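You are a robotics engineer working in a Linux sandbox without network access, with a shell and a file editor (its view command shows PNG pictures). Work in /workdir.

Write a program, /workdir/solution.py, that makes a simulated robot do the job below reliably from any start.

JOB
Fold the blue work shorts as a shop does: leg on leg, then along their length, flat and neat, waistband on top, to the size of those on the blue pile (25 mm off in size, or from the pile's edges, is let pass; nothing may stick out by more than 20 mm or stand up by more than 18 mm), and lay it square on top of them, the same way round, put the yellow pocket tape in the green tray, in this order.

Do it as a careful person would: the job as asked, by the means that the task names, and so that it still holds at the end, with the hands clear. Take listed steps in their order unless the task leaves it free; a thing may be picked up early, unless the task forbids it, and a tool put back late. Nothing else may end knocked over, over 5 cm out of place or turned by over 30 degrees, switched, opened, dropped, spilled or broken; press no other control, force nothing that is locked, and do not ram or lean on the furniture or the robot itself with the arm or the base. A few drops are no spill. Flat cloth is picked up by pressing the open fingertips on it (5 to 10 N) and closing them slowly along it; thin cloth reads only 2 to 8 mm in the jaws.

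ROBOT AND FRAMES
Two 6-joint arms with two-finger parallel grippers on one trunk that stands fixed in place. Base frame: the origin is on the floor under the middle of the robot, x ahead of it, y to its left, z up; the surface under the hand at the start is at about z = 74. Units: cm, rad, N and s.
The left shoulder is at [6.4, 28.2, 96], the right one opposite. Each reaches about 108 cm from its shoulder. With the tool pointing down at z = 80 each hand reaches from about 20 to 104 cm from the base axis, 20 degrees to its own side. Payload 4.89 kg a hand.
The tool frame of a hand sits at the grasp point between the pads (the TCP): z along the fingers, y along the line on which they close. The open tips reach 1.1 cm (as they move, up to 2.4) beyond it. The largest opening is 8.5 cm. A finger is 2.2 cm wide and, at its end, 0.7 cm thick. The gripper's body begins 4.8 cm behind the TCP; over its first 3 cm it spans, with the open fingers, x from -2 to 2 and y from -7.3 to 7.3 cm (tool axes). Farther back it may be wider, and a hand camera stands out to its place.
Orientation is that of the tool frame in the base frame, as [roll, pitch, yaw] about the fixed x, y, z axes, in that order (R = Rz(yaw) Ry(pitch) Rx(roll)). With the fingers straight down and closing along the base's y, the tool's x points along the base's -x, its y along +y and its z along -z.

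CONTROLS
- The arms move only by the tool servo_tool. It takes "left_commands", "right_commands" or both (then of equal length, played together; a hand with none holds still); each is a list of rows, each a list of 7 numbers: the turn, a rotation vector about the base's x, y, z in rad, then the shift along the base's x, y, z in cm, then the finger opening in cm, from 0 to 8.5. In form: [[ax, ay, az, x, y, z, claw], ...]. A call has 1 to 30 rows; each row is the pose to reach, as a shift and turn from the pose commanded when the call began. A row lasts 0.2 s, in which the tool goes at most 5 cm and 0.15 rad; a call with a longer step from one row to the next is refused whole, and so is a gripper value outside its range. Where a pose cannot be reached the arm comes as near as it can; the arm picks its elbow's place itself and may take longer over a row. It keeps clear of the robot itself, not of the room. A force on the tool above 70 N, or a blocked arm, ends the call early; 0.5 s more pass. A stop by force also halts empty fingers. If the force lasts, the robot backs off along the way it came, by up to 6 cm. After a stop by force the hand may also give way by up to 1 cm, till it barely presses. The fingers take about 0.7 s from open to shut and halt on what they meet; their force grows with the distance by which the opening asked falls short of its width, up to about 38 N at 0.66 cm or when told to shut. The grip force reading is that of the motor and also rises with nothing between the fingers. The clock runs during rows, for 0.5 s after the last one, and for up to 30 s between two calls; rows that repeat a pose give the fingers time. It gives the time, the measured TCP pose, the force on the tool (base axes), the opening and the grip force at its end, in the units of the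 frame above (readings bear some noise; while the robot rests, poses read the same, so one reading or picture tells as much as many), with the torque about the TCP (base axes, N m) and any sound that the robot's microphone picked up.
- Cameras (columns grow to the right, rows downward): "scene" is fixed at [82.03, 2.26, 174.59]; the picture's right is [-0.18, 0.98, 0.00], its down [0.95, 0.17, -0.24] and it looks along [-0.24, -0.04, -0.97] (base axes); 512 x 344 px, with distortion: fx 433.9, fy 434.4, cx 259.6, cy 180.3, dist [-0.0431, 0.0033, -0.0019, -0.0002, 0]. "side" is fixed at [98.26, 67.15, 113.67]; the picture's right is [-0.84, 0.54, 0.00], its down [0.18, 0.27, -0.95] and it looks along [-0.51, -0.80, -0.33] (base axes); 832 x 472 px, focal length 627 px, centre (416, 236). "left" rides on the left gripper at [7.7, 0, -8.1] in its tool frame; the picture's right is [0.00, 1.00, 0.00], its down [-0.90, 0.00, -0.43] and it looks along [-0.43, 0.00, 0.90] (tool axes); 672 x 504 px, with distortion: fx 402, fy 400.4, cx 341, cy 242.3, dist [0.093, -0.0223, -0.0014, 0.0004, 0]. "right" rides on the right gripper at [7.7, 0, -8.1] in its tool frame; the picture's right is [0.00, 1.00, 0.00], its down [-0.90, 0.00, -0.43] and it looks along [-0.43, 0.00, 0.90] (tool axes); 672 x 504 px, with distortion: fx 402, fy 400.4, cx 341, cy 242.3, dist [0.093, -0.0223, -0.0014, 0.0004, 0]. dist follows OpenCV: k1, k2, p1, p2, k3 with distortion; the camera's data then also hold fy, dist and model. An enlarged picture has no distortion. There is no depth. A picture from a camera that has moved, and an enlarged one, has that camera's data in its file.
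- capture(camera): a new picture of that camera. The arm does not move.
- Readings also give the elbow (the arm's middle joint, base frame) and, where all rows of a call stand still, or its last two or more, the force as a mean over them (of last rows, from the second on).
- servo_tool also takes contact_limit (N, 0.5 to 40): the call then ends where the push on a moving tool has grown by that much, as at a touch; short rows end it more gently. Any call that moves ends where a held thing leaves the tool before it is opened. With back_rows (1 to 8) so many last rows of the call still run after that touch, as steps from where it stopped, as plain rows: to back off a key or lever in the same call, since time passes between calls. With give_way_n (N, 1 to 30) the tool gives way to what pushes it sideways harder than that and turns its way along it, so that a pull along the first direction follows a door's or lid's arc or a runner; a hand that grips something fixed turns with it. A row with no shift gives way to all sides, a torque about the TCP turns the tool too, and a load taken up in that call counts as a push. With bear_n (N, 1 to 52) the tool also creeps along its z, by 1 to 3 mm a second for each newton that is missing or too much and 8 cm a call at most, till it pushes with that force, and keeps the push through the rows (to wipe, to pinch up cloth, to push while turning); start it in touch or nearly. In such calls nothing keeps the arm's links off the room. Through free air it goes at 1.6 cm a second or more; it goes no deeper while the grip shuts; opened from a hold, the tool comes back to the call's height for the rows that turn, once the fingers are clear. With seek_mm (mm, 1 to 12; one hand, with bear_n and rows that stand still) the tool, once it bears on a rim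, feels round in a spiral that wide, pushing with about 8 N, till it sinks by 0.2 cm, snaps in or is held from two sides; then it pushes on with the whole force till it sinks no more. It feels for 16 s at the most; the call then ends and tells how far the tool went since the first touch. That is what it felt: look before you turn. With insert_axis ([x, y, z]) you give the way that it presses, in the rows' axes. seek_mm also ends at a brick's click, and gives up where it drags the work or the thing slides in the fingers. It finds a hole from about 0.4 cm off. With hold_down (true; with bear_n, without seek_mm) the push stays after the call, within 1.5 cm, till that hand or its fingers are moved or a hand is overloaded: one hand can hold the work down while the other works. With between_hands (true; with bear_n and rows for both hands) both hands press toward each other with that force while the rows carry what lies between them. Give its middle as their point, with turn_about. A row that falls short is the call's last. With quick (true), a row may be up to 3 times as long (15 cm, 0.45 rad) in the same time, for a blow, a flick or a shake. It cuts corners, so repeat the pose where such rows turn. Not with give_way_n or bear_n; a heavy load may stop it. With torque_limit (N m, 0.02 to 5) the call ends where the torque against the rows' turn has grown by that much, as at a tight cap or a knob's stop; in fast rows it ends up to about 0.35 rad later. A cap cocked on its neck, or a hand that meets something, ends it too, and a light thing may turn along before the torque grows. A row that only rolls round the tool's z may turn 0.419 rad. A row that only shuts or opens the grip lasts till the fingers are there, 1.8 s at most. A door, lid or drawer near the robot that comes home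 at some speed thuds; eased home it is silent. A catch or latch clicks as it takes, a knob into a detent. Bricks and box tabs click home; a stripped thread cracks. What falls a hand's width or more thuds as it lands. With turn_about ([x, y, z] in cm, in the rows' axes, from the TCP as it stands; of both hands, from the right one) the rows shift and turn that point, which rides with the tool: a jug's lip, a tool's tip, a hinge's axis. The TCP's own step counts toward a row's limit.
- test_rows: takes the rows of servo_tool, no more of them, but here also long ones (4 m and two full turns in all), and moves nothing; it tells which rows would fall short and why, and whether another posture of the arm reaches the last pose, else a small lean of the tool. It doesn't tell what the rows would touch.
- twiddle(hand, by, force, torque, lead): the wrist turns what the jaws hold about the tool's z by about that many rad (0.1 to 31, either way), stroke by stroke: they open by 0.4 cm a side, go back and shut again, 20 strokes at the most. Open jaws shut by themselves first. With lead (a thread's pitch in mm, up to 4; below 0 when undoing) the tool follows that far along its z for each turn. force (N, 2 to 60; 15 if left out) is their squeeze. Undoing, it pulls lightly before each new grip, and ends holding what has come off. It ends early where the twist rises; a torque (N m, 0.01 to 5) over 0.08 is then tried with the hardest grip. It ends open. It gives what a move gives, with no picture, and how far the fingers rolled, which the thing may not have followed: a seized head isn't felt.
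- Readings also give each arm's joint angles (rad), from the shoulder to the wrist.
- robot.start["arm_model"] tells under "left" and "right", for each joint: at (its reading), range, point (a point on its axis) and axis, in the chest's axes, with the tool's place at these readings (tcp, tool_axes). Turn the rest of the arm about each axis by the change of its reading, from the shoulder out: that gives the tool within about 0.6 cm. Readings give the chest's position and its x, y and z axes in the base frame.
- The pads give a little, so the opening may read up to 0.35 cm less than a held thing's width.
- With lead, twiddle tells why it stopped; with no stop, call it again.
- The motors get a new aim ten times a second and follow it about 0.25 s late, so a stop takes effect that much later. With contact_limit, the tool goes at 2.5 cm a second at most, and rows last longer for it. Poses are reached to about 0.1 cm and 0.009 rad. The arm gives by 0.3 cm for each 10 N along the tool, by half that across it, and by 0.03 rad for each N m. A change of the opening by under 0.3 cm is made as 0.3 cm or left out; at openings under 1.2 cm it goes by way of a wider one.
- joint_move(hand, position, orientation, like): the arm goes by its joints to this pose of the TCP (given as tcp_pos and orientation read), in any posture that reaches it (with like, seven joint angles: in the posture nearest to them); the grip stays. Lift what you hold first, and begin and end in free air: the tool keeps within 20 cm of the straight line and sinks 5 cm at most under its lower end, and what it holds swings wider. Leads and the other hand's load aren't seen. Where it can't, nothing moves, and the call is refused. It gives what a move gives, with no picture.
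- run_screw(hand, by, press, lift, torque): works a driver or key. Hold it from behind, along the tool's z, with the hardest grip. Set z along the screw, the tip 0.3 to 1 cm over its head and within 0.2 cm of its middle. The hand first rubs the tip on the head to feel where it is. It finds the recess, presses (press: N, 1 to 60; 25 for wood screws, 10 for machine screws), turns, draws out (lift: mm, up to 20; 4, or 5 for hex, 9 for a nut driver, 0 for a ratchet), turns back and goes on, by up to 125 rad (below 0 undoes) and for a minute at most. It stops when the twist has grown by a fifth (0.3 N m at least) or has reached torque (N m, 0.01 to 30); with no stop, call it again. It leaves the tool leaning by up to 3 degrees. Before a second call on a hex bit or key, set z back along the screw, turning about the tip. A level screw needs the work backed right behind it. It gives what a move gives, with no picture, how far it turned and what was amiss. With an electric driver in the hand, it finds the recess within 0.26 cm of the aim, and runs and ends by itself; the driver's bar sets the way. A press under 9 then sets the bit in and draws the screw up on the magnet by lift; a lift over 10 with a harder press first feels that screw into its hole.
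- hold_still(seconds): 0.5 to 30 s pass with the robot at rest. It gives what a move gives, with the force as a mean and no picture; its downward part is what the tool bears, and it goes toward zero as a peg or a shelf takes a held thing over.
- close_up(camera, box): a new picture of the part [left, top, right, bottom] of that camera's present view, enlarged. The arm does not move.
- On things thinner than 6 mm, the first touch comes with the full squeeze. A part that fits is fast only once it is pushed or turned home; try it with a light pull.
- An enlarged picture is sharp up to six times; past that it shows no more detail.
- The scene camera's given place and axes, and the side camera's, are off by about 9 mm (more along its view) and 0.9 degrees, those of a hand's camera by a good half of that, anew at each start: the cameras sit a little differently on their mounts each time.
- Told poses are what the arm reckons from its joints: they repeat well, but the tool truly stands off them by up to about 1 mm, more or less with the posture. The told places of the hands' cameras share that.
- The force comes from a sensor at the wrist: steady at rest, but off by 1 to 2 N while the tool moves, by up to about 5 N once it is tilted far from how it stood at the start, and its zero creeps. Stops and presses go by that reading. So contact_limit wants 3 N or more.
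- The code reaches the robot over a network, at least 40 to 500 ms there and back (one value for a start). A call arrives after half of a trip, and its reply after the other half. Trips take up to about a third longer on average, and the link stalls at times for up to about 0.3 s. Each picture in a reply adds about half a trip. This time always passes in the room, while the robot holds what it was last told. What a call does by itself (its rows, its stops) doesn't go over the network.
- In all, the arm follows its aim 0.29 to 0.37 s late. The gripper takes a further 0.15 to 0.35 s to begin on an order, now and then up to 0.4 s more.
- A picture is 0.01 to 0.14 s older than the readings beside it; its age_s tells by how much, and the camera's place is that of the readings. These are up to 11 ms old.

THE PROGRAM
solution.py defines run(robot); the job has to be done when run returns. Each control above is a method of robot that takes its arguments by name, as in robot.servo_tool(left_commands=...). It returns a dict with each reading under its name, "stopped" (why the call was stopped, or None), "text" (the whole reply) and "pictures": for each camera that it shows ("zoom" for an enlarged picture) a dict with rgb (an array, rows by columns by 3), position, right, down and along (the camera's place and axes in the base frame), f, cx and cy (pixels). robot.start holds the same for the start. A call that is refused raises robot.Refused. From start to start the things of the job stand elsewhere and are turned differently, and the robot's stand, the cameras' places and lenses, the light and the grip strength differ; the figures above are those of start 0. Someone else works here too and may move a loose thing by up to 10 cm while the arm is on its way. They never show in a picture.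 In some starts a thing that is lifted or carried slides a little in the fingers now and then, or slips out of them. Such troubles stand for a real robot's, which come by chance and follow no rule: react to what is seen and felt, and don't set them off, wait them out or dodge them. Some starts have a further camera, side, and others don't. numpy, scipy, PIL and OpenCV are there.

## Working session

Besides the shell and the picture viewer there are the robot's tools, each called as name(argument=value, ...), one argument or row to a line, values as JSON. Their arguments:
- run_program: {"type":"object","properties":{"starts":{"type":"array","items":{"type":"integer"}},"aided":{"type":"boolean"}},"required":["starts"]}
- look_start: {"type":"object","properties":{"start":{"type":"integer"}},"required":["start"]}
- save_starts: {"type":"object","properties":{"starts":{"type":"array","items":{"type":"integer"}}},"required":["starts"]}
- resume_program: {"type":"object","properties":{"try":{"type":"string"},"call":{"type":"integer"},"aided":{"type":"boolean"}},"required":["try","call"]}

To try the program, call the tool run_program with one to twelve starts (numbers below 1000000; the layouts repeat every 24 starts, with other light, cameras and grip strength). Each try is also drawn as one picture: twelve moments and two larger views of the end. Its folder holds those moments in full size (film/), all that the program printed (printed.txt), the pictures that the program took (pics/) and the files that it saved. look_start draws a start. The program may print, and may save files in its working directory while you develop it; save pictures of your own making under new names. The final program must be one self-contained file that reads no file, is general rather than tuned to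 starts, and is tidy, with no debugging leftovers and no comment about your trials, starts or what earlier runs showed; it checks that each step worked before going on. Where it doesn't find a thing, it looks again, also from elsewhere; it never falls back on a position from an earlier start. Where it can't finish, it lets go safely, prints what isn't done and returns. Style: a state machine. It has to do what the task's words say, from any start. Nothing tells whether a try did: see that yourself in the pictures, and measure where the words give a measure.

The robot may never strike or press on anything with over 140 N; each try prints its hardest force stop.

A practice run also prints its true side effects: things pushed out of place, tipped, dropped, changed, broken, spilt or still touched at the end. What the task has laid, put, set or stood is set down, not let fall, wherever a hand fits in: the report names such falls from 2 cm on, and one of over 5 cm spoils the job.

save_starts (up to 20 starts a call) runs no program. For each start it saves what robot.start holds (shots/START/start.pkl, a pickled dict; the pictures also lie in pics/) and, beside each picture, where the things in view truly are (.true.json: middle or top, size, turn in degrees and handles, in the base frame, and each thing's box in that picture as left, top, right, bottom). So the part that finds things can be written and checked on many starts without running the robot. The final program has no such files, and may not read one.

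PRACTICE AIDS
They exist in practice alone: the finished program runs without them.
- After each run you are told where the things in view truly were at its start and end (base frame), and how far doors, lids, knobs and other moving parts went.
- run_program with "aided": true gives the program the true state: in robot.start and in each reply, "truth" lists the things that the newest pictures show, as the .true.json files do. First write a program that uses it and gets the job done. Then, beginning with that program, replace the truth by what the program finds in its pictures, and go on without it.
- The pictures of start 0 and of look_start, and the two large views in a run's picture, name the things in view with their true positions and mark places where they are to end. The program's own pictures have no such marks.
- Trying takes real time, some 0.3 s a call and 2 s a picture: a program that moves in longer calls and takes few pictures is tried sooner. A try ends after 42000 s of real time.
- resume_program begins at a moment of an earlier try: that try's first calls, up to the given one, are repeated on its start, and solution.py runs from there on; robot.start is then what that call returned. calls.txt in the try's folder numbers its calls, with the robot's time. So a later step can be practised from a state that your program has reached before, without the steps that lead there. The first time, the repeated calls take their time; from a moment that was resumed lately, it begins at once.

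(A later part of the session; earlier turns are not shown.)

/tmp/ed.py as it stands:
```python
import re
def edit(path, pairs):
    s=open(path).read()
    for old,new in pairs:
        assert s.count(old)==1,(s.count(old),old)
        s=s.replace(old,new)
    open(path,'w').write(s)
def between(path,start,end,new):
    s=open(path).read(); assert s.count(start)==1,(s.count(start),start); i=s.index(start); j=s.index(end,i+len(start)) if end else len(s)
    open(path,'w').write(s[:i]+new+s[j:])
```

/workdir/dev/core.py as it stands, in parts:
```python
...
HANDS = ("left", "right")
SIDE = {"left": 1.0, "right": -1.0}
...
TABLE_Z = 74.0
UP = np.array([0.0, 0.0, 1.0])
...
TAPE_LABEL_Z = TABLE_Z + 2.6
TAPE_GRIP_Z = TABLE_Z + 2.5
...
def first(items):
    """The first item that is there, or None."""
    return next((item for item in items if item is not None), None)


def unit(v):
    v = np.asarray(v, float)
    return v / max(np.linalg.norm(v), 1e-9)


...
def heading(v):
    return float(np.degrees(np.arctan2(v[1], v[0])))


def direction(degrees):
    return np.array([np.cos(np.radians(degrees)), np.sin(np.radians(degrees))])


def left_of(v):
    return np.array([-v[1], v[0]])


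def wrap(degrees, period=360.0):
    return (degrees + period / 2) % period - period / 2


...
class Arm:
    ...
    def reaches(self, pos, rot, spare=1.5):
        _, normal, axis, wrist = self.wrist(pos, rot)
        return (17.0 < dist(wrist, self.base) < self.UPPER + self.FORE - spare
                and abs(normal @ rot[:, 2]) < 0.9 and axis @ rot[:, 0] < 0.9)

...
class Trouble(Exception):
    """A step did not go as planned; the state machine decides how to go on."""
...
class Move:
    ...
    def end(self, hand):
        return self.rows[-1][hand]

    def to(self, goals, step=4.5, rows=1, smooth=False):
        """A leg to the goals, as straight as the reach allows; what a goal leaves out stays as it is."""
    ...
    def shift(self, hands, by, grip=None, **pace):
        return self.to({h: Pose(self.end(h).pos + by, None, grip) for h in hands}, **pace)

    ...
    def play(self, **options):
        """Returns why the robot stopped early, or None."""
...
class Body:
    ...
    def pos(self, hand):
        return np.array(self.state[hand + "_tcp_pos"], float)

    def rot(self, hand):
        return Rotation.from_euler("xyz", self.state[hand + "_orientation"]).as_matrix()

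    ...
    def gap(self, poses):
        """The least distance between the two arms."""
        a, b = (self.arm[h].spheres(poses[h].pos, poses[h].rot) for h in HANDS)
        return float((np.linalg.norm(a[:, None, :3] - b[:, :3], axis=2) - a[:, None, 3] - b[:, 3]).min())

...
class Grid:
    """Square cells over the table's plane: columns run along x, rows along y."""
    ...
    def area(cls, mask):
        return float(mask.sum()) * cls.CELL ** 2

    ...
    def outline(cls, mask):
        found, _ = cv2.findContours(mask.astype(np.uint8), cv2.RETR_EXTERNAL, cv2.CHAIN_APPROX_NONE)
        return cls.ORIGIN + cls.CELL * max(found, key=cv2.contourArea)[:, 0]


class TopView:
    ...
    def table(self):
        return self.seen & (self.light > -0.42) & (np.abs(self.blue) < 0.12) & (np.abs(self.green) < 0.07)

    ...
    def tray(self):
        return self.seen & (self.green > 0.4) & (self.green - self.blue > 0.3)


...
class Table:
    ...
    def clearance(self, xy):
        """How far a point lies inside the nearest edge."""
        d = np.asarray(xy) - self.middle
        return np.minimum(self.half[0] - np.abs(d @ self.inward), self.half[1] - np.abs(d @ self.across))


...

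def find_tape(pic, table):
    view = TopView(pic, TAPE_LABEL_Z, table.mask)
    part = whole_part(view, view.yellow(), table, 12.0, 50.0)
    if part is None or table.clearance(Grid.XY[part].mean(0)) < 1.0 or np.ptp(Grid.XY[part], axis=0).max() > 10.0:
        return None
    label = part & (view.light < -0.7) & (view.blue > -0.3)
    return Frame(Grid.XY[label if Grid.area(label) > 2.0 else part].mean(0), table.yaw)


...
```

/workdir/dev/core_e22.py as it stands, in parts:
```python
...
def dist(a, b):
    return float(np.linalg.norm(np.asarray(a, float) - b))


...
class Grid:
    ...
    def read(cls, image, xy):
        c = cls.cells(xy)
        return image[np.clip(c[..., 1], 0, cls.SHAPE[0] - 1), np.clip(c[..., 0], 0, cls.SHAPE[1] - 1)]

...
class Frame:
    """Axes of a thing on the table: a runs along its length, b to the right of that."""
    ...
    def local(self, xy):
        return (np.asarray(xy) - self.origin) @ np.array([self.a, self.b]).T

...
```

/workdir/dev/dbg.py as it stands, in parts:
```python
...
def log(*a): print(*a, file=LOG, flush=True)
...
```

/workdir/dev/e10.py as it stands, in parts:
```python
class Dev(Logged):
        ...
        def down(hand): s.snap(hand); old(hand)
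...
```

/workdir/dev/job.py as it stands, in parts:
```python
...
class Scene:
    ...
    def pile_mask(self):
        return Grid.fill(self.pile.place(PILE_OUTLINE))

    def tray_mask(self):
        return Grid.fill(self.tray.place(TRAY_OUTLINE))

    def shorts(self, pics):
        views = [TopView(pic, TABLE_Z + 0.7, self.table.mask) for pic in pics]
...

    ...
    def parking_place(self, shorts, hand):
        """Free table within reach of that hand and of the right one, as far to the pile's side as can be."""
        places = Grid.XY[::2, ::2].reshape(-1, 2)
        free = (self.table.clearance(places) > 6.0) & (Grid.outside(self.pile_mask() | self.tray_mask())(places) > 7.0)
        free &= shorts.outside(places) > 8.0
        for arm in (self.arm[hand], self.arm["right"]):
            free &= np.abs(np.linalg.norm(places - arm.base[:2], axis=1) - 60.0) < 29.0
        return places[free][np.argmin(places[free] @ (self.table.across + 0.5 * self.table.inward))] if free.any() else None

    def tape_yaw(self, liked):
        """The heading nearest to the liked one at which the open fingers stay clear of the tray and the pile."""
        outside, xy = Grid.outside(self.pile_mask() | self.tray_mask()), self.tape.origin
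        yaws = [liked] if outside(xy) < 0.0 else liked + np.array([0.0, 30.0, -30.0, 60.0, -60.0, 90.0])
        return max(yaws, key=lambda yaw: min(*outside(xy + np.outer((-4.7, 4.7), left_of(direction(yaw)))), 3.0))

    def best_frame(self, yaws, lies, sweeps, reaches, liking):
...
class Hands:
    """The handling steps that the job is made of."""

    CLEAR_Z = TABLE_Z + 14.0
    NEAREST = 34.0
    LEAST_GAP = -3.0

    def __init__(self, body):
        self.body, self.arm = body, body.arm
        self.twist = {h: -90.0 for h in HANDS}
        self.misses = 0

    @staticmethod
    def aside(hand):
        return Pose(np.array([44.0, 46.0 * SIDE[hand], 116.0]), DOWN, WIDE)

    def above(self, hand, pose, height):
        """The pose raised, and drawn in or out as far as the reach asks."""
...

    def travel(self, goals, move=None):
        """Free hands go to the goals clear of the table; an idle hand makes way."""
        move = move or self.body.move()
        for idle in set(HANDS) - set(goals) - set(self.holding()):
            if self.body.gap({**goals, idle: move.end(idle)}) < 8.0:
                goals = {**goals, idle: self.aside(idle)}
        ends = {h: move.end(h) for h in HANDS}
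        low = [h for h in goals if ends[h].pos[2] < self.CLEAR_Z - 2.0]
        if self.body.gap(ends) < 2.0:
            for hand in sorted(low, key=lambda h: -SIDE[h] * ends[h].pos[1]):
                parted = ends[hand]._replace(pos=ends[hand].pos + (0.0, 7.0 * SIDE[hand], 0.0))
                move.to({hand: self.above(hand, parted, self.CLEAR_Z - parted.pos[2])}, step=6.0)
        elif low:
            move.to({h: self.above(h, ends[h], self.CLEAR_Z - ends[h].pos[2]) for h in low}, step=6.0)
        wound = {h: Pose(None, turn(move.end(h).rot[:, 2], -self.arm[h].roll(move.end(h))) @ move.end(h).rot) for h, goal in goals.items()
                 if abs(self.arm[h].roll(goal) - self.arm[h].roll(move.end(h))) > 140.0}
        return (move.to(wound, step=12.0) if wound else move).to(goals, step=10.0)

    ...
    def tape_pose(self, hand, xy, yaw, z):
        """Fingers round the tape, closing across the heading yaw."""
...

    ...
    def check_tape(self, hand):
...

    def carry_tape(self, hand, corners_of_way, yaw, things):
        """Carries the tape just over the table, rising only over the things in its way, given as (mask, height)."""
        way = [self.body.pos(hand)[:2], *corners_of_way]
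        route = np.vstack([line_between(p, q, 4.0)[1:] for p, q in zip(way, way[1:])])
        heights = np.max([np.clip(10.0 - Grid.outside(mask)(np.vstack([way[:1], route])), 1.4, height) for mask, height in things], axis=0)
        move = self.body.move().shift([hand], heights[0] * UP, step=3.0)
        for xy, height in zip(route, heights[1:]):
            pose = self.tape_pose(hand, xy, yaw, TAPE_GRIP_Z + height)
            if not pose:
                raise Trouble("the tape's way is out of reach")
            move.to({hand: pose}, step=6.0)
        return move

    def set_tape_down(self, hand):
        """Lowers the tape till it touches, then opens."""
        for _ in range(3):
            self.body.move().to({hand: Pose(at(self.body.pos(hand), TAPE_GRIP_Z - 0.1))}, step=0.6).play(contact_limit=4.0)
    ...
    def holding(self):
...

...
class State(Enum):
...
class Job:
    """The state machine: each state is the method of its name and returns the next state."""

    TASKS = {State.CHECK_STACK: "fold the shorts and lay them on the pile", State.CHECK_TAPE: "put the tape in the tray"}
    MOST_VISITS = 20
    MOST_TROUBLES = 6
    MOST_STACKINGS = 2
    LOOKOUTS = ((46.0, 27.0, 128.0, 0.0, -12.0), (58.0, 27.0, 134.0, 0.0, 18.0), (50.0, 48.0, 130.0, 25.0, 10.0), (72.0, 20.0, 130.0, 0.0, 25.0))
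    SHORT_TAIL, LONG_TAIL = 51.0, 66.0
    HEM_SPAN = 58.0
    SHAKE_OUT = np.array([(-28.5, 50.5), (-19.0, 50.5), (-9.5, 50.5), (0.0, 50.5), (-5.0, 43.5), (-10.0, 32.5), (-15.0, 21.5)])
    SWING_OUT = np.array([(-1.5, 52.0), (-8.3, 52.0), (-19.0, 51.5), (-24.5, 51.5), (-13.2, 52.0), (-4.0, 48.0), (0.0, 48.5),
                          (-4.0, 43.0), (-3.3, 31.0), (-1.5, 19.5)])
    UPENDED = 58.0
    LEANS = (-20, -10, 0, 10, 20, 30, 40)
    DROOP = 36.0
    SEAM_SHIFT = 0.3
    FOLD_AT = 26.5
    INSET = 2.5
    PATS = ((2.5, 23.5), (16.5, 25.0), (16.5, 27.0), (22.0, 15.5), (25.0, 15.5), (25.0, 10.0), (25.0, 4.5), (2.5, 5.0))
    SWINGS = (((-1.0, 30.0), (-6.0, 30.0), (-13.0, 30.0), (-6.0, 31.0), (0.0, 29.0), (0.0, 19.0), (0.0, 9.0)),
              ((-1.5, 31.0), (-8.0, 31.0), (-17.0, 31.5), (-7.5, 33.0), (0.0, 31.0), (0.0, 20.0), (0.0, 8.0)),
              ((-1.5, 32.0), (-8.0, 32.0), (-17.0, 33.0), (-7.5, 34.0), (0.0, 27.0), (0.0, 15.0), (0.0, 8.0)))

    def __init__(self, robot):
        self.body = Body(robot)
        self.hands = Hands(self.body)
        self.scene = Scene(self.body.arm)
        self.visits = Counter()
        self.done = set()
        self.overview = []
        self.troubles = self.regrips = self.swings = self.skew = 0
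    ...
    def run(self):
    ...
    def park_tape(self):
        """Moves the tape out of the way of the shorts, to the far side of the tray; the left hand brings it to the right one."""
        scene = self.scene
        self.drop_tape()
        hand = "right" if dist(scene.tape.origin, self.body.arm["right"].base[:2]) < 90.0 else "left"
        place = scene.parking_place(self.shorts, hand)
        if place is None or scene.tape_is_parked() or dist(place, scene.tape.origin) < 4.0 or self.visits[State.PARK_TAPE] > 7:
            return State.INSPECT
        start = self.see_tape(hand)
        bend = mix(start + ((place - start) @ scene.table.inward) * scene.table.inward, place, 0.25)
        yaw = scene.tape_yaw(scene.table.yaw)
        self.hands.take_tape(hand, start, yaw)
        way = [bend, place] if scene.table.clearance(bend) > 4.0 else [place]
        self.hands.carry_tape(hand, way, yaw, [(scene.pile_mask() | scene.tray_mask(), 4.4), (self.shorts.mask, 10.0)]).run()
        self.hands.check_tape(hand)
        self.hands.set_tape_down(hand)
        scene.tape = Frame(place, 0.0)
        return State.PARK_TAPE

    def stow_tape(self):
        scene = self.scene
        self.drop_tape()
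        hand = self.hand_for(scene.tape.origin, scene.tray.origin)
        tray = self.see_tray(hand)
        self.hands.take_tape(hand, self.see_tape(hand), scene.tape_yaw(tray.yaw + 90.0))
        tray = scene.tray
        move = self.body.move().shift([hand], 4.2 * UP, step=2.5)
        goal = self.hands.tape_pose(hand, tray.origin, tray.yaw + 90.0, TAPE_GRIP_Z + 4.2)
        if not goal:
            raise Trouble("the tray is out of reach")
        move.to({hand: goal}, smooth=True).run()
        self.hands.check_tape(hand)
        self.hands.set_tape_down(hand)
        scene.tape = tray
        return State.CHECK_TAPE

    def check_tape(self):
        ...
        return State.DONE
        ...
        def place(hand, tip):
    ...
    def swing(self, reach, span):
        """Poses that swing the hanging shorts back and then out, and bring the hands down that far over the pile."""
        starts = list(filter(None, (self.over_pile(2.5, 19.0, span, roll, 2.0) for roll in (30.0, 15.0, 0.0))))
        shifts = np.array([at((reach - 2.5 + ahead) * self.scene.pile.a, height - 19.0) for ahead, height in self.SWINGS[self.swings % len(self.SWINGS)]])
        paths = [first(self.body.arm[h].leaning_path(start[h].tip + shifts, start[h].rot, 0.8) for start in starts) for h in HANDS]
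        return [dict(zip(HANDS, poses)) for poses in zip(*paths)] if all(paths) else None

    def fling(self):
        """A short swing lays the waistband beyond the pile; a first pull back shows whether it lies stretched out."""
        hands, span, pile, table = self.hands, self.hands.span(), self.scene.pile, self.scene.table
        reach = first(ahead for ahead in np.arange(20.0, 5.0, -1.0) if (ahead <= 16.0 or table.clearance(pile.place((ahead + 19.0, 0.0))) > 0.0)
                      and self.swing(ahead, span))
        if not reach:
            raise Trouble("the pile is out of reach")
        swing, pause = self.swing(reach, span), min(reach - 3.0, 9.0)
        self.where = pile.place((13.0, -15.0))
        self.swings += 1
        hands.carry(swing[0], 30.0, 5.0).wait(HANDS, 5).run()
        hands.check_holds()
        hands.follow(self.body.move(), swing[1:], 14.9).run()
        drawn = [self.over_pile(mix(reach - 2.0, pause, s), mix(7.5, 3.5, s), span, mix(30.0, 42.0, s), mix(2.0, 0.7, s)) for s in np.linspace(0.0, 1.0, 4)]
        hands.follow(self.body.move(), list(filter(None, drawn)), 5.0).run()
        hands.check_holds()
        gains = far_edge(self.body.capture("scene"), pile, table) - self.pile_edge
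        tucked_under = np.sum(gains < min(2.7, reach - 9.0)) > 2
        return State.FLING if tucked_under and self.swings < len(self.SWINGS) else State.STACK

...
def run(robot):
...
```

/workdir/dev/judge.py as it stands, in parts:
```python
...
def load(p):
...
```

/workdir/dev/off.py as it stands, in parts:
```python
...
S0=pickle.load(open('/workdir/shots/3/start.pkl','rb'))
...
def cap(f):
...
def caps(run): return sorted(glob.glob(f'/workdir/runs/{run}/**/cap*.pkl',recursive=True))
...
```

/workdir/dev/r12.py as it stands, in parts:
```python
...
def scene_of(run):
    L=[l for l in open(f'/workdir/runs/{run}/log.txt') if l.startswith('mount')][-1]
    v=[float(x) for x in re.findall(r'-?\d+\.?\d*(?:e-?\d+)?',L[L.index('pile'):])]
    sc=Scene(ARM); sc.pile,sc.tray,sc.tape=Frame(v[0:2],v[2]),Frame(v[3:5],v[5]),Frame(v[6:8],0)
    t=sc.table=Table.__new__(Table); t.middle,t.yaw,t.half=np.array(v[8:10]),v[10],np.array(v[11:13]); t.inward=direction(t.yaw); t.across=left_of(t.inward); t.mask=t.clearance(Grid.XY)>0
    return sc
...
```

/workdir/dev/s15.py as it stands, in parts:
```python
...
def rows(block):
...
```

View /tmp/a.png

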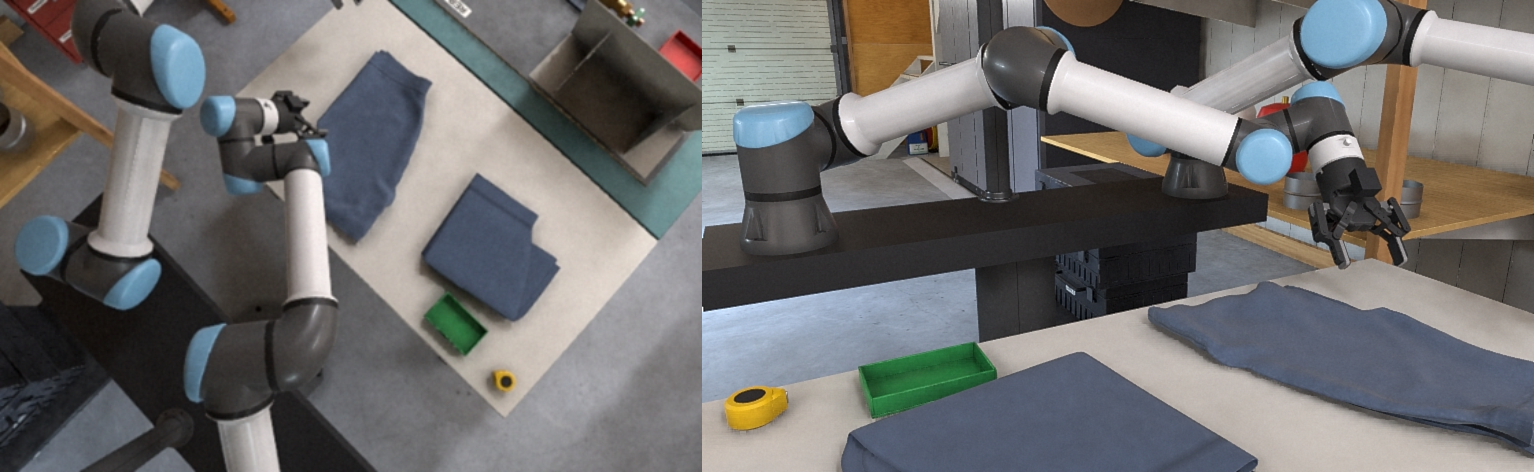

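View /tmp/b.png

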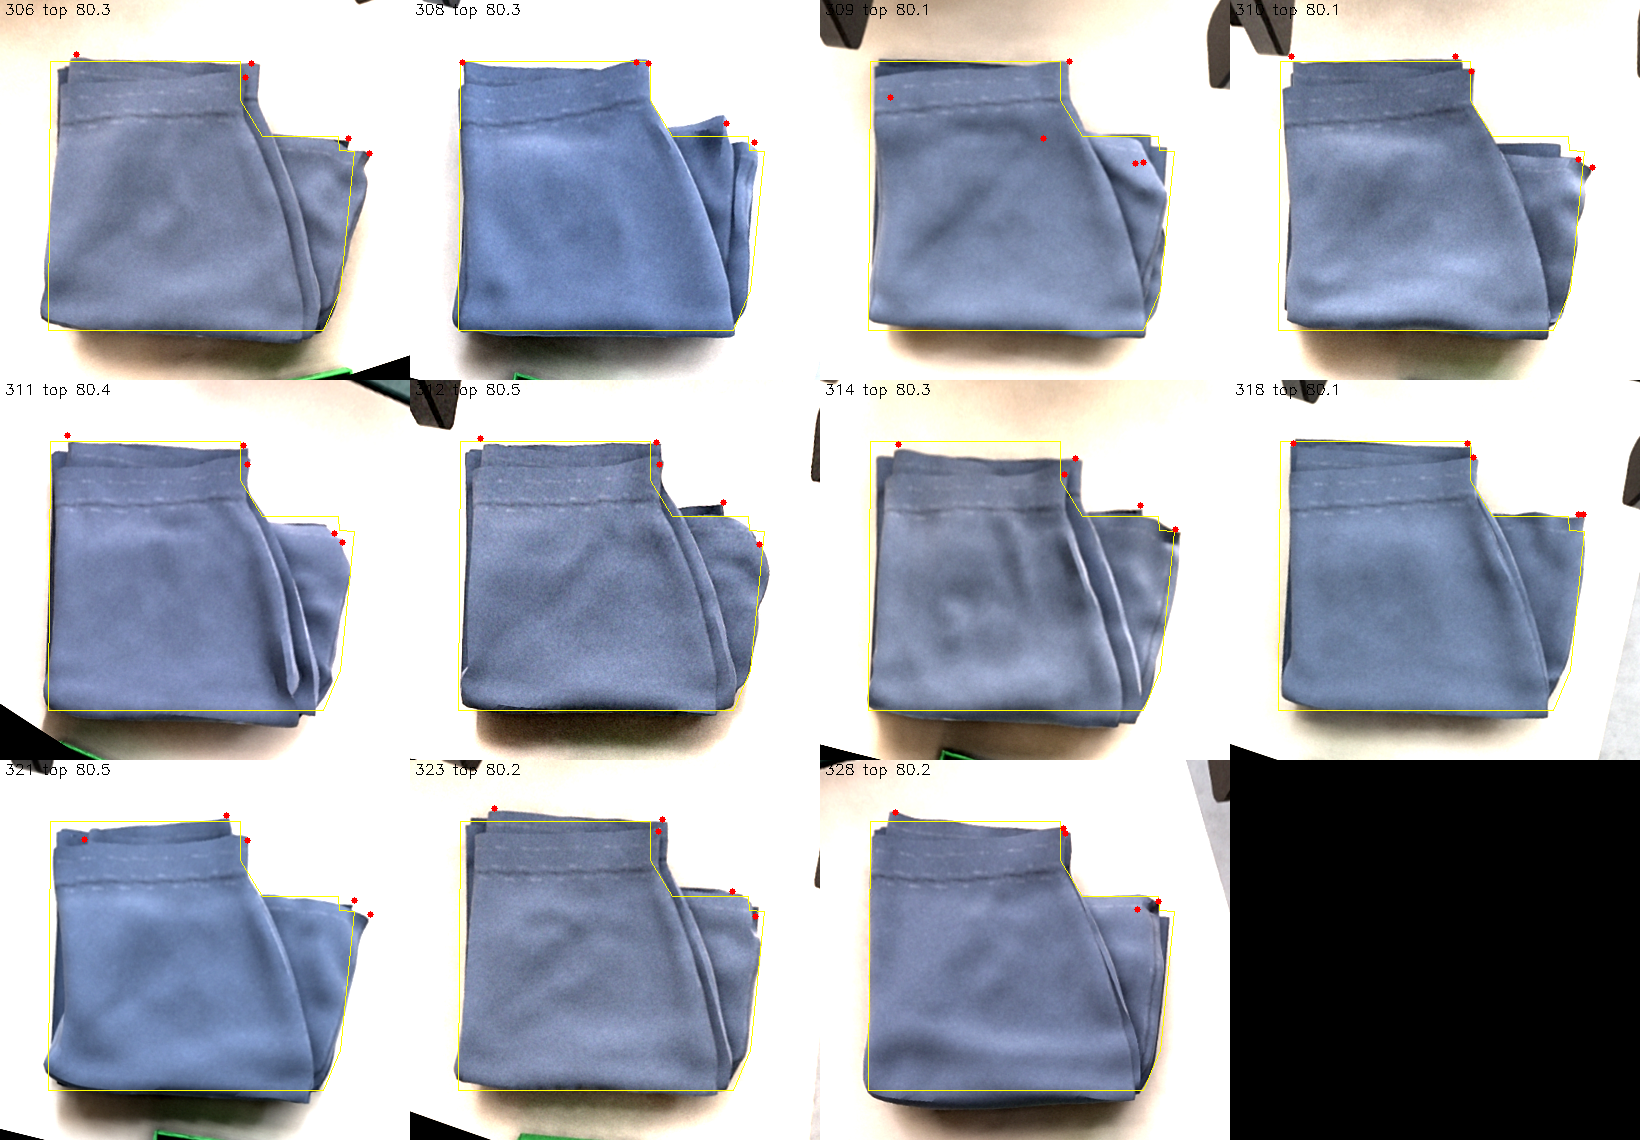

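```bash
cd /workdir/dev; cat > s35.py <<'E'
"""true corners at swing end, pause, final"""
from r12 import *
import glob,ast
for d in sorted(sum([glob.glob(f'../runs/{r}*') for r in sys.argv[1].split(',')],[])):
    L=open(d+'/log.txt').read().split('\n'); P=None; tag=''; rows=[]
    for i,l in enumerate(L):
        if l.startswith('lacks'): v=[float(x) for x in re.findall(r'-?\d+\.?\d*',l[l.index('pile'):])]; P=Frame(v[:2],v[2])
        if l.startswith('=='): tag=l[3:]
        m=re.match(r'  #\d+ rows (\d+) wall \d+ t ([\d.]+).*?L \[(.*?)\].*R \[(.*?)\]',l)
        if m and tag in('FLING','STACK','SMOOTH') and P is not None:
            o=next((x for x in L[i+1:i+4] if x.startswith('       own')),None)
            if not o: continue
            own=ast.literal_eval(o[o.index('['):o.index(' neck')]); neck=ast.literal_eval(o[o.index('neck')+5:o.index(' top')])
            q=P.local(np.array(own+[neck])[:,:2]); l3=np.array(m[3].split(),float); r3=np.array(m[4].split(),float)
            rows.append((tag,int(m[1]),float(m[2]),P.local(l3[:2])[0]+1.2,P.local(r3[:2])[0]+1.2,l3[2],q))
    out=[]
    for k,(tag,n,t,la,ra,z,q) in enumerate(rows):
        f=lambda q:'C%4.1f W%4.1f %4.1f H%4.1f %4.1f'%tuple(q[[4,2,3,0,1],0])
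        if tag=='FLING' and n==6 and rows[k-1][5]>100: out.append('\n      swing %.1fs to %4.1f %4.1f: %s'%(t-rows[k-1][2],la,ra,f(q))+' | pause '+f(rows[k+1][6]))
        if tag=='STACK' and (k+1==len(rows) or rows[k+1][0]!='STACK'): out.append(' | end '+f(q))
    if out: print(d[-3:],'L%d'%(int(d.split('start')[1])%24),''.join(out)[6:])
E
python3 s35.py 021,022,023,025,026
```

```text
121 L1  swing 2.1s to 11.1 14.0: C29.5 W31.2 29.2 H21.0 18.1 | pause C29.5 W31.2 29.2 H21.0 18.1 | end C26.9 W26.5 27.5 H19.6 18.0
124 L4  swing 2.9s to 16.8 18.7: C34.2 W34.4 33.7 H26.1 24.9 | pause C32.4 W32.6 32.5 H25.4 24.8 | end C26.1 W25.3 26.8 H17.7 19.9
129 L9  swing 1.9s to 19.4 21.3: C36.1 W36.8 36.9 H24.7 23.7 | pause C32.6 W32.5 33.4 H23.7 24.7 | end C26.7 W25.3 27.3 H16.7 19.1
140 L20  swing 2.2s to 19.6 21.5: C36.5 W37.4 36.3 H30.7 27.0 | pause C33.0 W32.7 32.6 H26.9 25.9 | end C27.1 W25.5 26.6 H20.2 19.9
158 L14  swing 3.1s to 18.3 20.3: C34.8 W34.8 35.4 H27.3 26.4 | pause C32.4 W32.1 32.6 H25.3 25.6 | end C25.8 W24.9 26.6 H18.4 19.8
170 L2  swing 2.9s to 19.7 21.2: C36.7 W35.3 35.2 H29.7 27.4 | pause C33.2 W31.5 31.8 H26.6 26.2 | end C27.2 W24.1 25.4 H20.0 20.5
180 L12  swing 2.4s to 16.1 19.0: C34.8 W34.5 35.1 H24.1 20.1 | pause C33.3 W33.5 35.0 H24.6 20.2 | end C27.1 W26.5 29.3 H18.9 17.2
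183 L15  swing 2.8s to 19.4 22.0: C37.1 W35.8 38.1 H29.3 29.6 | pause C33.0 W31.4 33.8 H25.7 27.4 | end C26.3 W24.0 27.4 H19.1 21.7
190 L22  swing 1.9s to 19.5 22.0: C30.9 W37.7 33.5 H26.6 25.5 | pause C32.1 W32.8 32.5 H23.5 25.6 | end C27.2 W25.5 26.8 H16.9 19.0
289 L1  swing 2.1s to 11.1 14.0: C27.0 W28.6 26.8 H19.0 15.7 | pause C27.0 W28.6 26.8 H18.7 15.6
      swing 2.2s to 11.1 13.9: C27.8 W28.7 28.6 H19.1 15.7 | pause C27.8 W28.6 28.7 H19.0 15.7
      swing 2.3s to 11.1 13.8: C29.5 W30.2 29.3 H20.8 18.3 | pause C29.4 W30.3 29.3 H20.7 18.2
      swing 2.1s to 11.1 14.0: C27.9 W28.7 27.9 H20.2 17.1 | pause C27.9 W28.6 27.9 H19.9 17.0
      swing 2.2s to 11.1 14.0: C28.4 W29.1 28.8 H19.5 16.4 | pause C28.4 W29.0 28.9 H19.4 16.3
      swing 2.2s to 11.1 13.9: C29.9 W30.4 29.0 H21.0 18.8 | pause C29.9 W30.5 29.2 H20.9 18.8 | end C27.2 W26.5 27.3 H19.2 17.6
290 L2  swing 2.8s to 19.7 21.1: C36.3 W35.4 35.1 H31.8 28.9 | pause C31.8 W31.2 30.8 H28.2 26.8
      swing 3.0s to 19.5 21.0: C37.1 W36.0 36.1 H32.5 30.1 | pause C31.8 W31.3 30.9 H28.2 26.8
      swing 2.3s to 19.8 21.2: C31.4 W36.9 32.8 H32.2 27.7 | pause C31.1 W31.3 30.4 H27.6 24.5
      swing 2.8s to 19.8 21.1: C36.0 W35.2 34.7 H31.5 29.3 | pause C31.8 W31.3 30.8 H28.1 26.8
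      swing 3.1s to 19.6 21.1: C36.6 W35.7 35.5 H32.0 29.5 | pause C31.8 W31.3 30.6 H28.0 26.8
      swing 2.9s to 19.7 21.1: C29.2 W36.7 29.9 H31.4 27.5 | pause C28.9 W31.1 29.0 H27.3 24.5 | end C26.6 W23.8 24.9 H21.1 21.1
291 L3  swing 2.4s to 16.3 19.0: C33.6 W35.5 35.0 H24.5 22.2 | pause C32.3 W33.5 33.9 H24.8 22.3 | end C26.3 W26.4 27.6 H18.8 19.3
292 L4  swing 2.4s to 15.7 17.8: C33.7 W32.2 32.1 H22.8 24.8 | pause C33.1 W31.8 32.1 H22.8 24.8 | end C27.2 W24.8 26.7 H19.2 21.7
293 L5  swing 2.1s to 19.4 21.7: C35.4 W36.5 36.9 H24.2 25.8 | pause C32.6 W32.4 33.6 H22.2 25.8 | end C26.5 W25.2 27.5 H15.5 19.6
294 L6  swing 2.3s to 20.1 21.9: C28.7 W38.1 25.9 H24.3 21.2 | pause C28.8 W33.4 24.8 H22.8 21.5 | end C25.0 W26.4 24.5 H15.6 16.9
296 L8  swing 2.3s to 20.4 21.2: C35.9 W38.2 28.7 H30.8 27.4 | pause C33.2 W32.7 27.8 H27.2 25.4 | end C27.1 W25.4 27.3 H19.7 18.8
298 L10  swing 2.1s to 17.3 19.8: C34.8 W34.5 35.0 H22.5 23.8 | pause C33.3 W32.6 33.6 H22.7 23.9 | end C27.3 W25.5 27.4 H18.9 19.9
300 L12  swing 2.4s to 16.5 18.5: C34.0 W35.1 33.6 H23.4 18.2 | pause C33.5 W34.2 33.6 H23.9 18.1 | end C27.3 W26.9 28.2 H20.0 16.0
301 L13  swing 2.1s to 15.1 18.1: C33.7 W32.9 34.0 H22.6 25.0 | pause C33.0 W32.1 33.7 H22.7 25.1 | end C26.6 W24.8 27.7 H17.3 21.4
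303 L15  swing 2.0s to 19.8 21.2: C37.6 W38.3 35.8 H25.1 22.9 | pause C34.2 W33.4 32.7 H23.8 23.1 | end C28.4 W26.4 26.7 H17.0 17.8
      swing 2.1s to 19.5 21.8: C36.8 W37.2 35.7 H28.7 26.3 | pause C33.0 W32.9 32.5 H25.3 25.1 | end C26.7 W25.6 26.9 H18.7 19.8
304 L16  swing 2.3s to 10.1 12.9: C27.1 W29.8 27.6 H20.4 11.7 | pause C27.1 W29.8 27.6 H20.3 11.6 | end C25.5 W27.3 25.9 H19.6 11.6
306 L18  swing 2.7s to 20.1 21.1: C37.8 W36.7 37.1 H26.7 25.1 | pause C33.0 W32.2 32.7 H24.3 24.5 | end C27.4 W24.9 26.7 H17.7 19.0
308 L20  swing 2.3s to 19.6 21.6: C36.3 W38.7 37.0 H29.6 26.5 | pause C33.1 W33.7 32.7 H26.9 25.2 | end C26.8 W26.5 26.9 H20.9 18.9
309 L21  swing 2.1s to 18.6 19.2: C21.9 W30.6 22.2 H24.3 21.5 | pause C21.9 W30.0 22.1 H23.2 21.1 | end C22.1 W26.1 19.2 H16.4 16.6
310 L22  swing 2.2s to 20.1 21.1: C36.6 W37.3 36.8 H24.2 22.4 | pause C33.2 W33.4 33.5 H23.3 22.6 | end C27.1 W25.9 27.6 H16.2 17.1
311 L23  swing 2.2s to 20.5 21.3: C37.9 W36.6 37.6 H26.7 25.2 | pause C33.8 W31.8 32.7 H23.5 24.1 | end C27.5 W24.4 26.6 H17.1 17.9
312 L0  swing 1.8s to 19.4 21.9: C38.1 W36.5 38.0 H25.7 27.8 | pause C33.4 W32.0 33.3 H23.2 26.9 | end C27.1 W24.5 26.9 H16.5 20.8
314 L2  swing 2.2s to 20.2 20.9: C36.0 W34.9 35.2 H28.1 27.6 | pause C32.5 W31.1 31.3 H24.8 26.1 | end C26.9 W23.7 25.4 H18.3 20.6
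318 L6  swing 2.0s to 20.1 21.5: C36.9 W37.7 36.5 H31.6 28.3 | pause C32.7 W32.6 32.4 H27.1 25.9 | end C26.2 W25.1 26.6 H19.8 19.9
321 L9  swing 1.9s to 19.7 21.2: C36.1 W36.7 38.6 H27.6 25.5 | pause C31.2 W32.2 33.6 H24.9 24.5 | end C24.9 W24.8 27.5 H17.5 19.1
323 L11  swing 2.2s to 20.0 21.6: C33.6 W37.9 34.3 H27.6 26.4 | pause C33.2 W32.7 32.7 H24.7 25.5 | end C28.0 W25.5 26.9 H17.5 19.7
328 L16  swing 1.9s to 10.2 12.6: C29.7 W29.0 28.7 H20.2 18.3 | pause C29.7 W29.0 28.7 H19.8 18.3 | end C28.0 W25.6 26.3 H18.9 18.2
```

```bash
cd /workdir/dev; python3 - <<'E'
exec(open('/tmp/ed.py').read())
edit('core.py',[
('''def find_tape(pic, table):
    view''','''def find_tape(pic, table):
    """The frame at the middle of the tape's round case, pointing to its one corner."""
    view'''),
('''    return Frame(Grid.XY[label if Grid.area(label) > 2.0 else part].mean(0), table.yaw)
''','''    middle = Grid.XY[label if Grid.area(label) > 2.0 else part].mean(0)
    wall = (pic["position"][:2] - middle) * (TAPE_LABEL_Z - TABLE_Z) / (pic["position"][2] - TABLE_Z)
    return Frame(middle, heading(max(Grid.outline(part) - middle, key=lambda spoke: np.linalg.norm(spoke) - max(unit(spoke) @ wall, 0.0))))
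'''),
])
edit('job.py',[
('''        """Free table within reach of that hand and of the right one, as far to the pile's side as can be."""
        places = Grid.XY[::2, ::2].reshape(-1, 2)
        free = (self.table.clearance(places) > 6.0) & (Grid.outside(self.pile_mask() | self.tray_mask())(places) > 7.0)
        free &= shorts.outside(places) > 8.0
''','''        """Free table within reach of that hand and of the right one, far to the pile's side but well inside the edges."""
        places = Grid.XY[::2, ::2].reshape(-1, 2)
        inside = self.table.clearance(places)
        free = (inside > 6.0) & (Grid.outside(self.pile_mask() | self.tray_mask())(places) > 7.0) & (shorts.outside(places) > 8.0)
'''),
('''        return places[free][np.argmin(places[free] @ (self.table.across + 0.5 * self.table.inward))] if free.any() else None
''','''        cost = places @ (self.table.across + 0.5 * self.table.inward) + 2.0 * np.maximum(9.0 - inside, 0.0)
        return places[free][np.argmin(cost[free])] if free.any() else None
'''),
('''        """The heading nearest to the liked one at which the open fingers stay clear of the tray and the pile."""
        outside, xy = Grid.outside(self.pile_mask() | self.tray_mask()), self.tape.origin
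        yaws = [liked] if outside(xy) < 0.0 else liked + np.array([0.0, 30.0, -30.0, 60.0, -60.0, 90.0])
        return max(yaws, key=lambda yaw: min(*outside(xy + np.outer((-4.7, 4.7), left_of(direction(yaw)))), 3.0))
''','''        """A heading near the liked one at which the open fingers clear the tray and the pile, and close beside the tape's corner."""
        outside, xy = Grid.outside(self.pile_mask() | self.tray_mask()), self.tape.origin

        def merit(yaw):
            room = min(*outside(xy + np.outer((-4.7, 4.7), left_of(direction(yaw)))), 3.0)
            return 30.0 * room - max(abs(wrap(yaw - self.tape.yaw, 180.0)), 25.0) - 0.1 * abs(yaw - liked)

        return liked if outside(xy) < 0.0 else max(liked + np.arange(-90.0, 90.0, 10.0), key=merit)
'''),
('''    LEAST_GAP = -3.0
''','''    LEAST_GAP = -3.0
    SIDESTEPS = [4.5 * unit((x, y, 0.5)) for x, y in product((-1.0, 0.0, 1.0), repeat=2)]
'''),
('''    def travel(self, goals, move=None):
        """Free hands go to the goals clear of the table; an idle hand makes way."""
        move = move or self.body.move()
''','''    def part(self):
        """While the arms are close together, a free hand takes the step that leaves most room, of those that the robot allows."""
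        body = self.body
        for _ in range(6):
            if body.gap(body.aim) > 5.0:
                return
            steps = [{h: aim._replace(pos=aim.pos + step)} for h, aim in body.aim.items() for step in self.SIDESTEPS
                     if h not in self.holding() and self.arm[h].reaches(aim.pos + step, aim.rot, 0.5)]
            for step in sorted(steps, key=lambda step: -body.gap({**body.aim, **step}))[:8]:
                if not body.move().to(step).play():
                    break

    def travel(self, goals, move=None):
        """Free hands go to the goals clear of the table; an idle hand makes way."""
        if not move:
            self.part()
            move = self.body.move()
'''),
('''        ends = {h: move.end(h) for h in HANDS}
        low = [h for h in goals if ends[h].pos[2] < self.CLEAR_Z - 2.0]
        if self.body.gap(ends) < 2.0:
            for hand in sorted(low, key=lambda h: -SIDE[h] * ends[h].pos[1]):
                parted = ends[hand]._replace(pos=ends[hand].pos + (0.0, 7.0 * SIDE[hand], 0.0))
                move.to({hand: self.above(hand, parted, self.CLEAR_Z - parted.pos[2])}, step=6.0)
        elif low:
            move.to({h: self.above(h, ends[h], self.CLEAR_Z - ends[h].pos[2]) for h in low}, step=6.0)
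''','''        low = {h: move.end(h) for h in goals if move.end(h).pos[2] < self.CLEAR_Z - 2.0}
        if low:
            move.to({h: self.above(h, pose, self.CLEAR_Z - pose.pos[2]) for h, pose in low.items()}, step=6.0)
'''),
('''    def carry_tape(self, hand, corners_of_way, yaw, things):
        """Carries the tape just over the table, rising only over the things in its way, given as (mask, height)."""
''','''    def carry_tape(self, hand, corners_of_way, yaw, things):
        """Carries the tape just over the table, rising only over the things in its way, given as (mask, height), and sets it down."""
'''),
('''            move.to({hand: pose}, step=6.0)
        return move

    def set_tape_down''','''            move.to({hand: pose}, step=6.0)
        move.run()
        self.check_tape(hand)
        self.set_tape_down(hand)

    def set_tape_down'''),
('''        self.hands.carry_tape(hand, way, yaw, [(scene.pile_mask() | scene.tray_mask(), 4.4), (self.shorts.mask, 10.0)]).run()
        self.hands.check_tape(hand)
        self.hands.set_tape_down(hand)
''','''        self.hands.carry_tape(hand, way, yaw, [(scene.tray_mask(), 3.7), (scene.pile_mask(), 4.4), (self.shorts.mask, 10.0)])
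'''),
('''        move = self.body.move().shift([hand], 4.2 * UP, step=2.5)
        goal = self.hands.tape_pose(hand, tray.origin, tray.yaw + 90.0, TAPE_GRIP_Z + 4.2)
        if not goal:
            raise Trouble("the tray is out of reach")
        move.to({hand: goal}, smooth=True).run()
        self.hands.check_tape(hand)
        self.hands.set_tape_down(hand)
''','''        self.hands.carry_tape(hand, [tray.origin], tray.yaw + 90.0, [(scene.tray_mask(), 3.7), (scene.pile_mask(), 7.0)])
'''),
('''    PATS = ((2.5, 23.5), (16.5, 25.0), (16.5, 27.0), (22.0, 15.5), (25.0, 15.5), (25.0, 10.0), (25.0, 4.5), (2.5, 5.0))
''','''    PATS = ((2.5, 23.5), (6.0, 24.0), (10.0, 27.0), (16.5, 25.0), (16.5, 27.0), (18.0, 20.0), (22.0, 15.5), (25.0, 15.5), (24.5, 17.5),
            (25.0, 10.0), (25.0, 4.5), (17.0, 2.5), (2.5, 5.0), (9.0, 2.5))
'''),
('''(0.0, 31.0), (0.0, 20.0), (0.0, 8.0)),
              ((-1.5, 32.0), (-8.0, 32.0), (-17.0, 33.0), (-7.5, 34.0), (0.0, 27.0), (0.0, 15.0), (0.0, 8.0)))
''','''(0.0, 31.0), (0.0, 20.0), (0.0, 8.0)))
'''),
('''self.SWINGS[self.swings % len(self.SWINGS)]''','''self.SWINGS[self.swings > 0]'''),
('''    MOST_STACKINGS = 2
''','''    MOST_STACKINGS = 2
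    MOST_SWINGS = 3
'''),
('''np.sum(gains < min(2.7, reach - 9.0)) > 2
        return State.FLING if tucked_under and self.swings < len(self.SWINGS) else State.STACK''','''np.sum(gains < min(3.5, reach - 9.0)) > 2
        return State.FLING if tucked_under and self.swings < self.MOST_SWINGS else State.STACK'''),
('''np.arange(20.0, 5.0, -1.0) if (ahead <= 16.0 or table.clearance(pile.place((ahead + 19.0, 0.0))) > 0.0)''','''np.arange(25.0, 5.0, -1.0) if (ahead <= 16.0 or table.clearance(pile.place((ahead + 13.0, 0.0))) > 0.0)'''),
('''for s in np.linspace(0.0, 1.0, 4)]''','''for s in np.linspace(0.0, 1.0, 5)]'''),
])
E
grep -n "smooth" core.py job.py
cat > s36.py <<'E'
"""reach of the fling per real pile; tape corner; parking place"""
from r12 import *
import glob,os
class R:
    start=S0
seen=set()
for d in sorted(glob.glob('../runs/02[0-356]*'))[::-1]:
    r=d.split('/')[-1]; n=int(r.split('start')[1])%24
    L=[l for l in open(d+'/log.txt') if l.startswith('mount')]
    if n in seen or not L: continue
    seen.add(n); sc=scene_of(r); j=Job(R); j.scene=sc; j.hands.twist={'left':180.0,'right':0.0}; pile,table=sc.pile,sc.table
    edge=first(a for a in np.arange(25,60.) if table.clearance(pile.place((a,0)))<0); edge2=first(a for a in np.arange(25,70.) if table.clearance(pile.place((a,19)))<0)
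    out=[]
    for a in range(28,7,-1):
        s=j.swing(a,22.3)
        if s: out.append('%d:%.0f/%.0f'%(a,*[np.degrees(np.arccos(-s[-1][h].rot[2,2])) for h in HANDS]))
    class E: outside=staticmethod(lambda p:np.full(len(p),50.))
    pk=sc.parking_place(E,'right')
    print(n,'edge',edge,edge2,out[:1],out[1:12:2],'park',pk,'clear %.1f'%table.clearance(pk),'pile',pile.local(pk),'tray',sc.tray.local(pk))
E
python3 s36.py | sort -n
```

```text
core.py:187:    def to(self, goals, step=4.5, rows=1, smooth=False):
core.py:196:        count = int(np.ceil(rows * (1.5 if smooth else 1.0) - 1e-6))
core.py:198:            s = s * s * (3 - 2 * s) if smooth else s
job.py:922:    def smooth(self):
0 edge 45.0 43.0 ['27:65/30'] ['26:67/30', '24:57/30', '22:59/30', '20:54/30', '18:49/30', '16:45/30'] park [ 61. -52.] clear 8.9 pile [-11.8  32.6] tray [-16.    0.8]
1 edge 38.0 42.0 ['13:70/30'] ['12:68/30', '10:63/30', '8:56/30'] park [ 61.5 -57.5] clear 8.8 pile [-8.7 36. ] tray [-16.4   1. ]
2 edge 51.0 45.0 ['28:67/54'] ['27:62/49', '25:67/44', '23:58/39', '21:53/35', '19:48/30', '17:46/30'] park [ 71.5 -42. ] clear 8.9 pile [-13.2  27.7] tray [-16.    1.1]
3 edge 37.0 38.0 ['23:67/30'] ['22:70/30', '20:69/30', '18:57/30', '16:52/30', '14:48/30', '12:43/30'] park [ 56.5 -52. ] clear 8.9 pile [-15.3  33.2] tray [-16.   1.]
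4 edge 37.0 39.0 ['25:67/30'] ['24:64/30', '22:59/30', '20:51/30', '18:44/30', '16:42/30', '14:37/30'] park [ 61.5 -41.5] clear 9.1 pile [-12.6  37.8] tray [-15.5   1.1]
5 edge 45.0 43.0 ['23:67/30'] ['22:69/30', '20:59/30', '18:61/30', '16:56/30', '14:51/30', '12:47/30'] park [ 66.  -52.5] clear 8.9 pile [-12.6  33. ] tray [-16.4   0.8]
6 edge 44.0 40.0 ['28:30/30'] ['27:30/30', '25:30/30', '23:30/30', '21:30/30', '19:30/30', '17:30/30'] park [ 37.  -46.5] clear 9.2 pile [-9.5 24.2] tray [-15.4   6.6]
7 edge 46.0 43.0 ['28:42/30'] ['27:40/30', '25:35/30', '23:30/30', '21:30/30', '19:30/30', '17:30/30'] park [ 33.  -26.5] clear 9.9 pile [-11.5  26.8] tray [-14.4   1.7]
8 edge 44.0 41.0 ['28:47/30'] ['27:45/30', '25:40/30', '23:35/30', '21:30/30', '19:30/30', '17:30/30'] park [ 33.  -26.5] clear 10.1 pile [-13.2  24.7] tray [-14.5   1.8]
9 edge 49.0 46.0 ['28:65/32'] ['27:69/30', '25:59/30', '23:62/30', '21:55/30', '19:51/30', '17:48/30'] park [ 66.5 -52. ] clear 9.1 pile [-10.7  32.4] tray [-15.9   1.1]
10 edge 43.0 45.0 ['19:67/30'] ['18:68/30', '16:65/30', '14:57/30', '12:50/30', '10:45/30', '8:43/30'] park [ 61.  -57.5] clear 8.8 pile [-7.1 35.5] tray [-16.5   0.6]
11 edge 45.0 43.0 ['28:48/30'] ['27:46/30', '25:43/30', '23:41/30', '21:39/30', '19:37/30', '17:35/30'] park [ 41.5 -56.5] clear 9.0 pile [-11.4  27.3] tray [-15.5   1.1]
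12 edge 38.0 43.0 ['19:67/30'] ['18:66/30', '16:57/30', '14:49/30', '12:44/30', '10:39/30', '8:35/30'] park [ 56. -52.] clear 8.8 pile [-6.7 37.4] tray [-16.    0.5]
13 edge 36.0 38.0 ['21:65/30'] ['20:66/30', '18:63/30', '16:53/30', '14:48/30', '12:44/30', '10:39/30'] park [ 55.5 -51.5] clear 8.9 pile [-13.6  35.2] tray [-15.6   0.1]
14 edge 58.0 59.0 ['14:31/69'] ['13:31/75', '11:32/69', '9:33/67'] park [ 66.  -42.5] clear 8.9 pile [-43.3  -6.9] tray [-16.5   0.4]
15 edge 46.0 46.0 ['28:66/30'] ['27:61/30', '25:60/30', '23:53/30', '21:48/30', '19:43/30', '17:39/30'] park [ 61.5 -51.5] clear 9.1 pile [-7. 36.] tray [-15.5   1. ]
16 edge 38.0 44.0 ['12:65/30'] ['11:64/30', '9:59/30'] park [ 61. -57.] clear 8.7 pile [-6.7 36.9] tray [-16.2   0.6]
17 edge 50.0 47.0 ['28:38/30'] ['27:38/30', '25:34/30', '23:32/30', '21:30/30', '19:30/30', '17:30/30'] park [ 56.5 -46.5] clear 8.9 pile [-9.6 31.4] tray [-15.5   1.1]
18 edge 41.0 45.0 ['27:65/30'] ['26:62/30', '24:54/30', '22:47/30', '20:42/30', '18:37/30', '16:32/30'] park [ 61.  -42.5] clear 8.7 pile [-5.1 40.5] tray [-16.5   0.6]
20 edge 50.0 44.0 ['28:62/42'] ['27:60/39', '25:53/35', '23:51/30', '21:46/30', '19:44/30', '17:40/30'] park [ 66.5 -42. ] clear 9.1 pile [-13.6  26.2] tray [-16.   1.]
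21 edge 39.0 38.0 ['28:43/30'] ['27:41/30', '25:38/30', '23:34/30', '21:32/30', '19:30/30', '17:30/30'] park [ 41.5 -57. ] clear 8.9 pile [-14.4  38. ] tray [-16.1   1.1]
22 edge 46.0 44.0 ['28:57/30'] ['27:55/30', '25:50/30', '23:45/30', '21:41/30', '19:38/30', '17:34/30'] park [ 61.5 -46.5] clear 9.0 pile [-11.2  33.8] tray [-15.4   1.1]
23 edge 52.0 43.0 ['21:67/30'] ['20:62/30', '18:67/30', '16:60/30', '14:57/30', '12:55/30', '10:68/30'] park [ 66. -57.] clear 9.0 pile [-15.4  20.8] tray [-16.    0.6]
```

```bash
cd /workdir/dev; cat > s37.py <<'E'
"""tape corner heading against truth"""
from r12 import *
import glob
res=[]
for d in sorted(glob.glob('../runs/02[56]*')):
    r=d.split('/')[-1]; sc=scene_of(r)
    for f in caps(r):
        raw_=pickle.load(open(f,'rb'))
        if raw_['tag'] not in('PARK_TAPE','STOW_TAPE') or raw_['camera'] not in HANDS: continue
        p=cap(f); t=[t for t in p['truth'] if 'tape' in t['name']]; F=find_tape(p,sc.table)
        if F and t and dist(F.origin,t[0]['centre'][:2])<2:
            slant=np.degrees(np.arctan2(dist(p['position'][:2],F.origin),p['position'][2]-74)); res.append((round(slant),round(wrap(F.yaw-t[0]['yaw']))))
print(sorted(res))
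E
python3 s37.py
```

```text
[(0, -48), (0, -45), (0, -43), (0, -42), (0, -41), (0, -41), (0, -41), (0, -41), (0, -40), (0, -40), (0, -39), (0, -39), (0, -37), (1, -48), (1, -48), (1, -47), (1, -47), (1, -46), (1, -46), (1, -46), (1, -46), (1, -44), (1, -44), (1, -43), (1, -42), (1, -42), (1, -42), (1, -42), (1, -42), (1, -42), (1, -42), (1, -41), (1, -41), (1, -41), (1, -41), (1, -40), (1, -40), (1, -40), (1, -39), (1, -39), (1, -39), (1, -38), (1, -37), (1, -37), (1, -37), (1, -37), (1, -36), (1, -34), (1, -33), (2, -45), (2, -40), (2, -35), (3, -45), (4, -45), (4, -44), (5, -39), (5, -37), (8, -44), (8, -41), (8, -39), (8, -39), (9, -47), (11, -40), (12, -42), (12, -41), (13, -46), (14, -41), (16, -45), (16, -41), (16, -40), (17, -37), (19, -44), (20, -51), (22, -49), (27, -46), (27, -46), (27, -45), (27, -42), (27, -42), (27, -41), (27, -38), (27, -36), (28, -57), (28, -52), (28, -45), (28, -42), (28, -42), (28, -40), (28, -38), (28, -38), (28, -36), (29, -48), (29, -38)]
```

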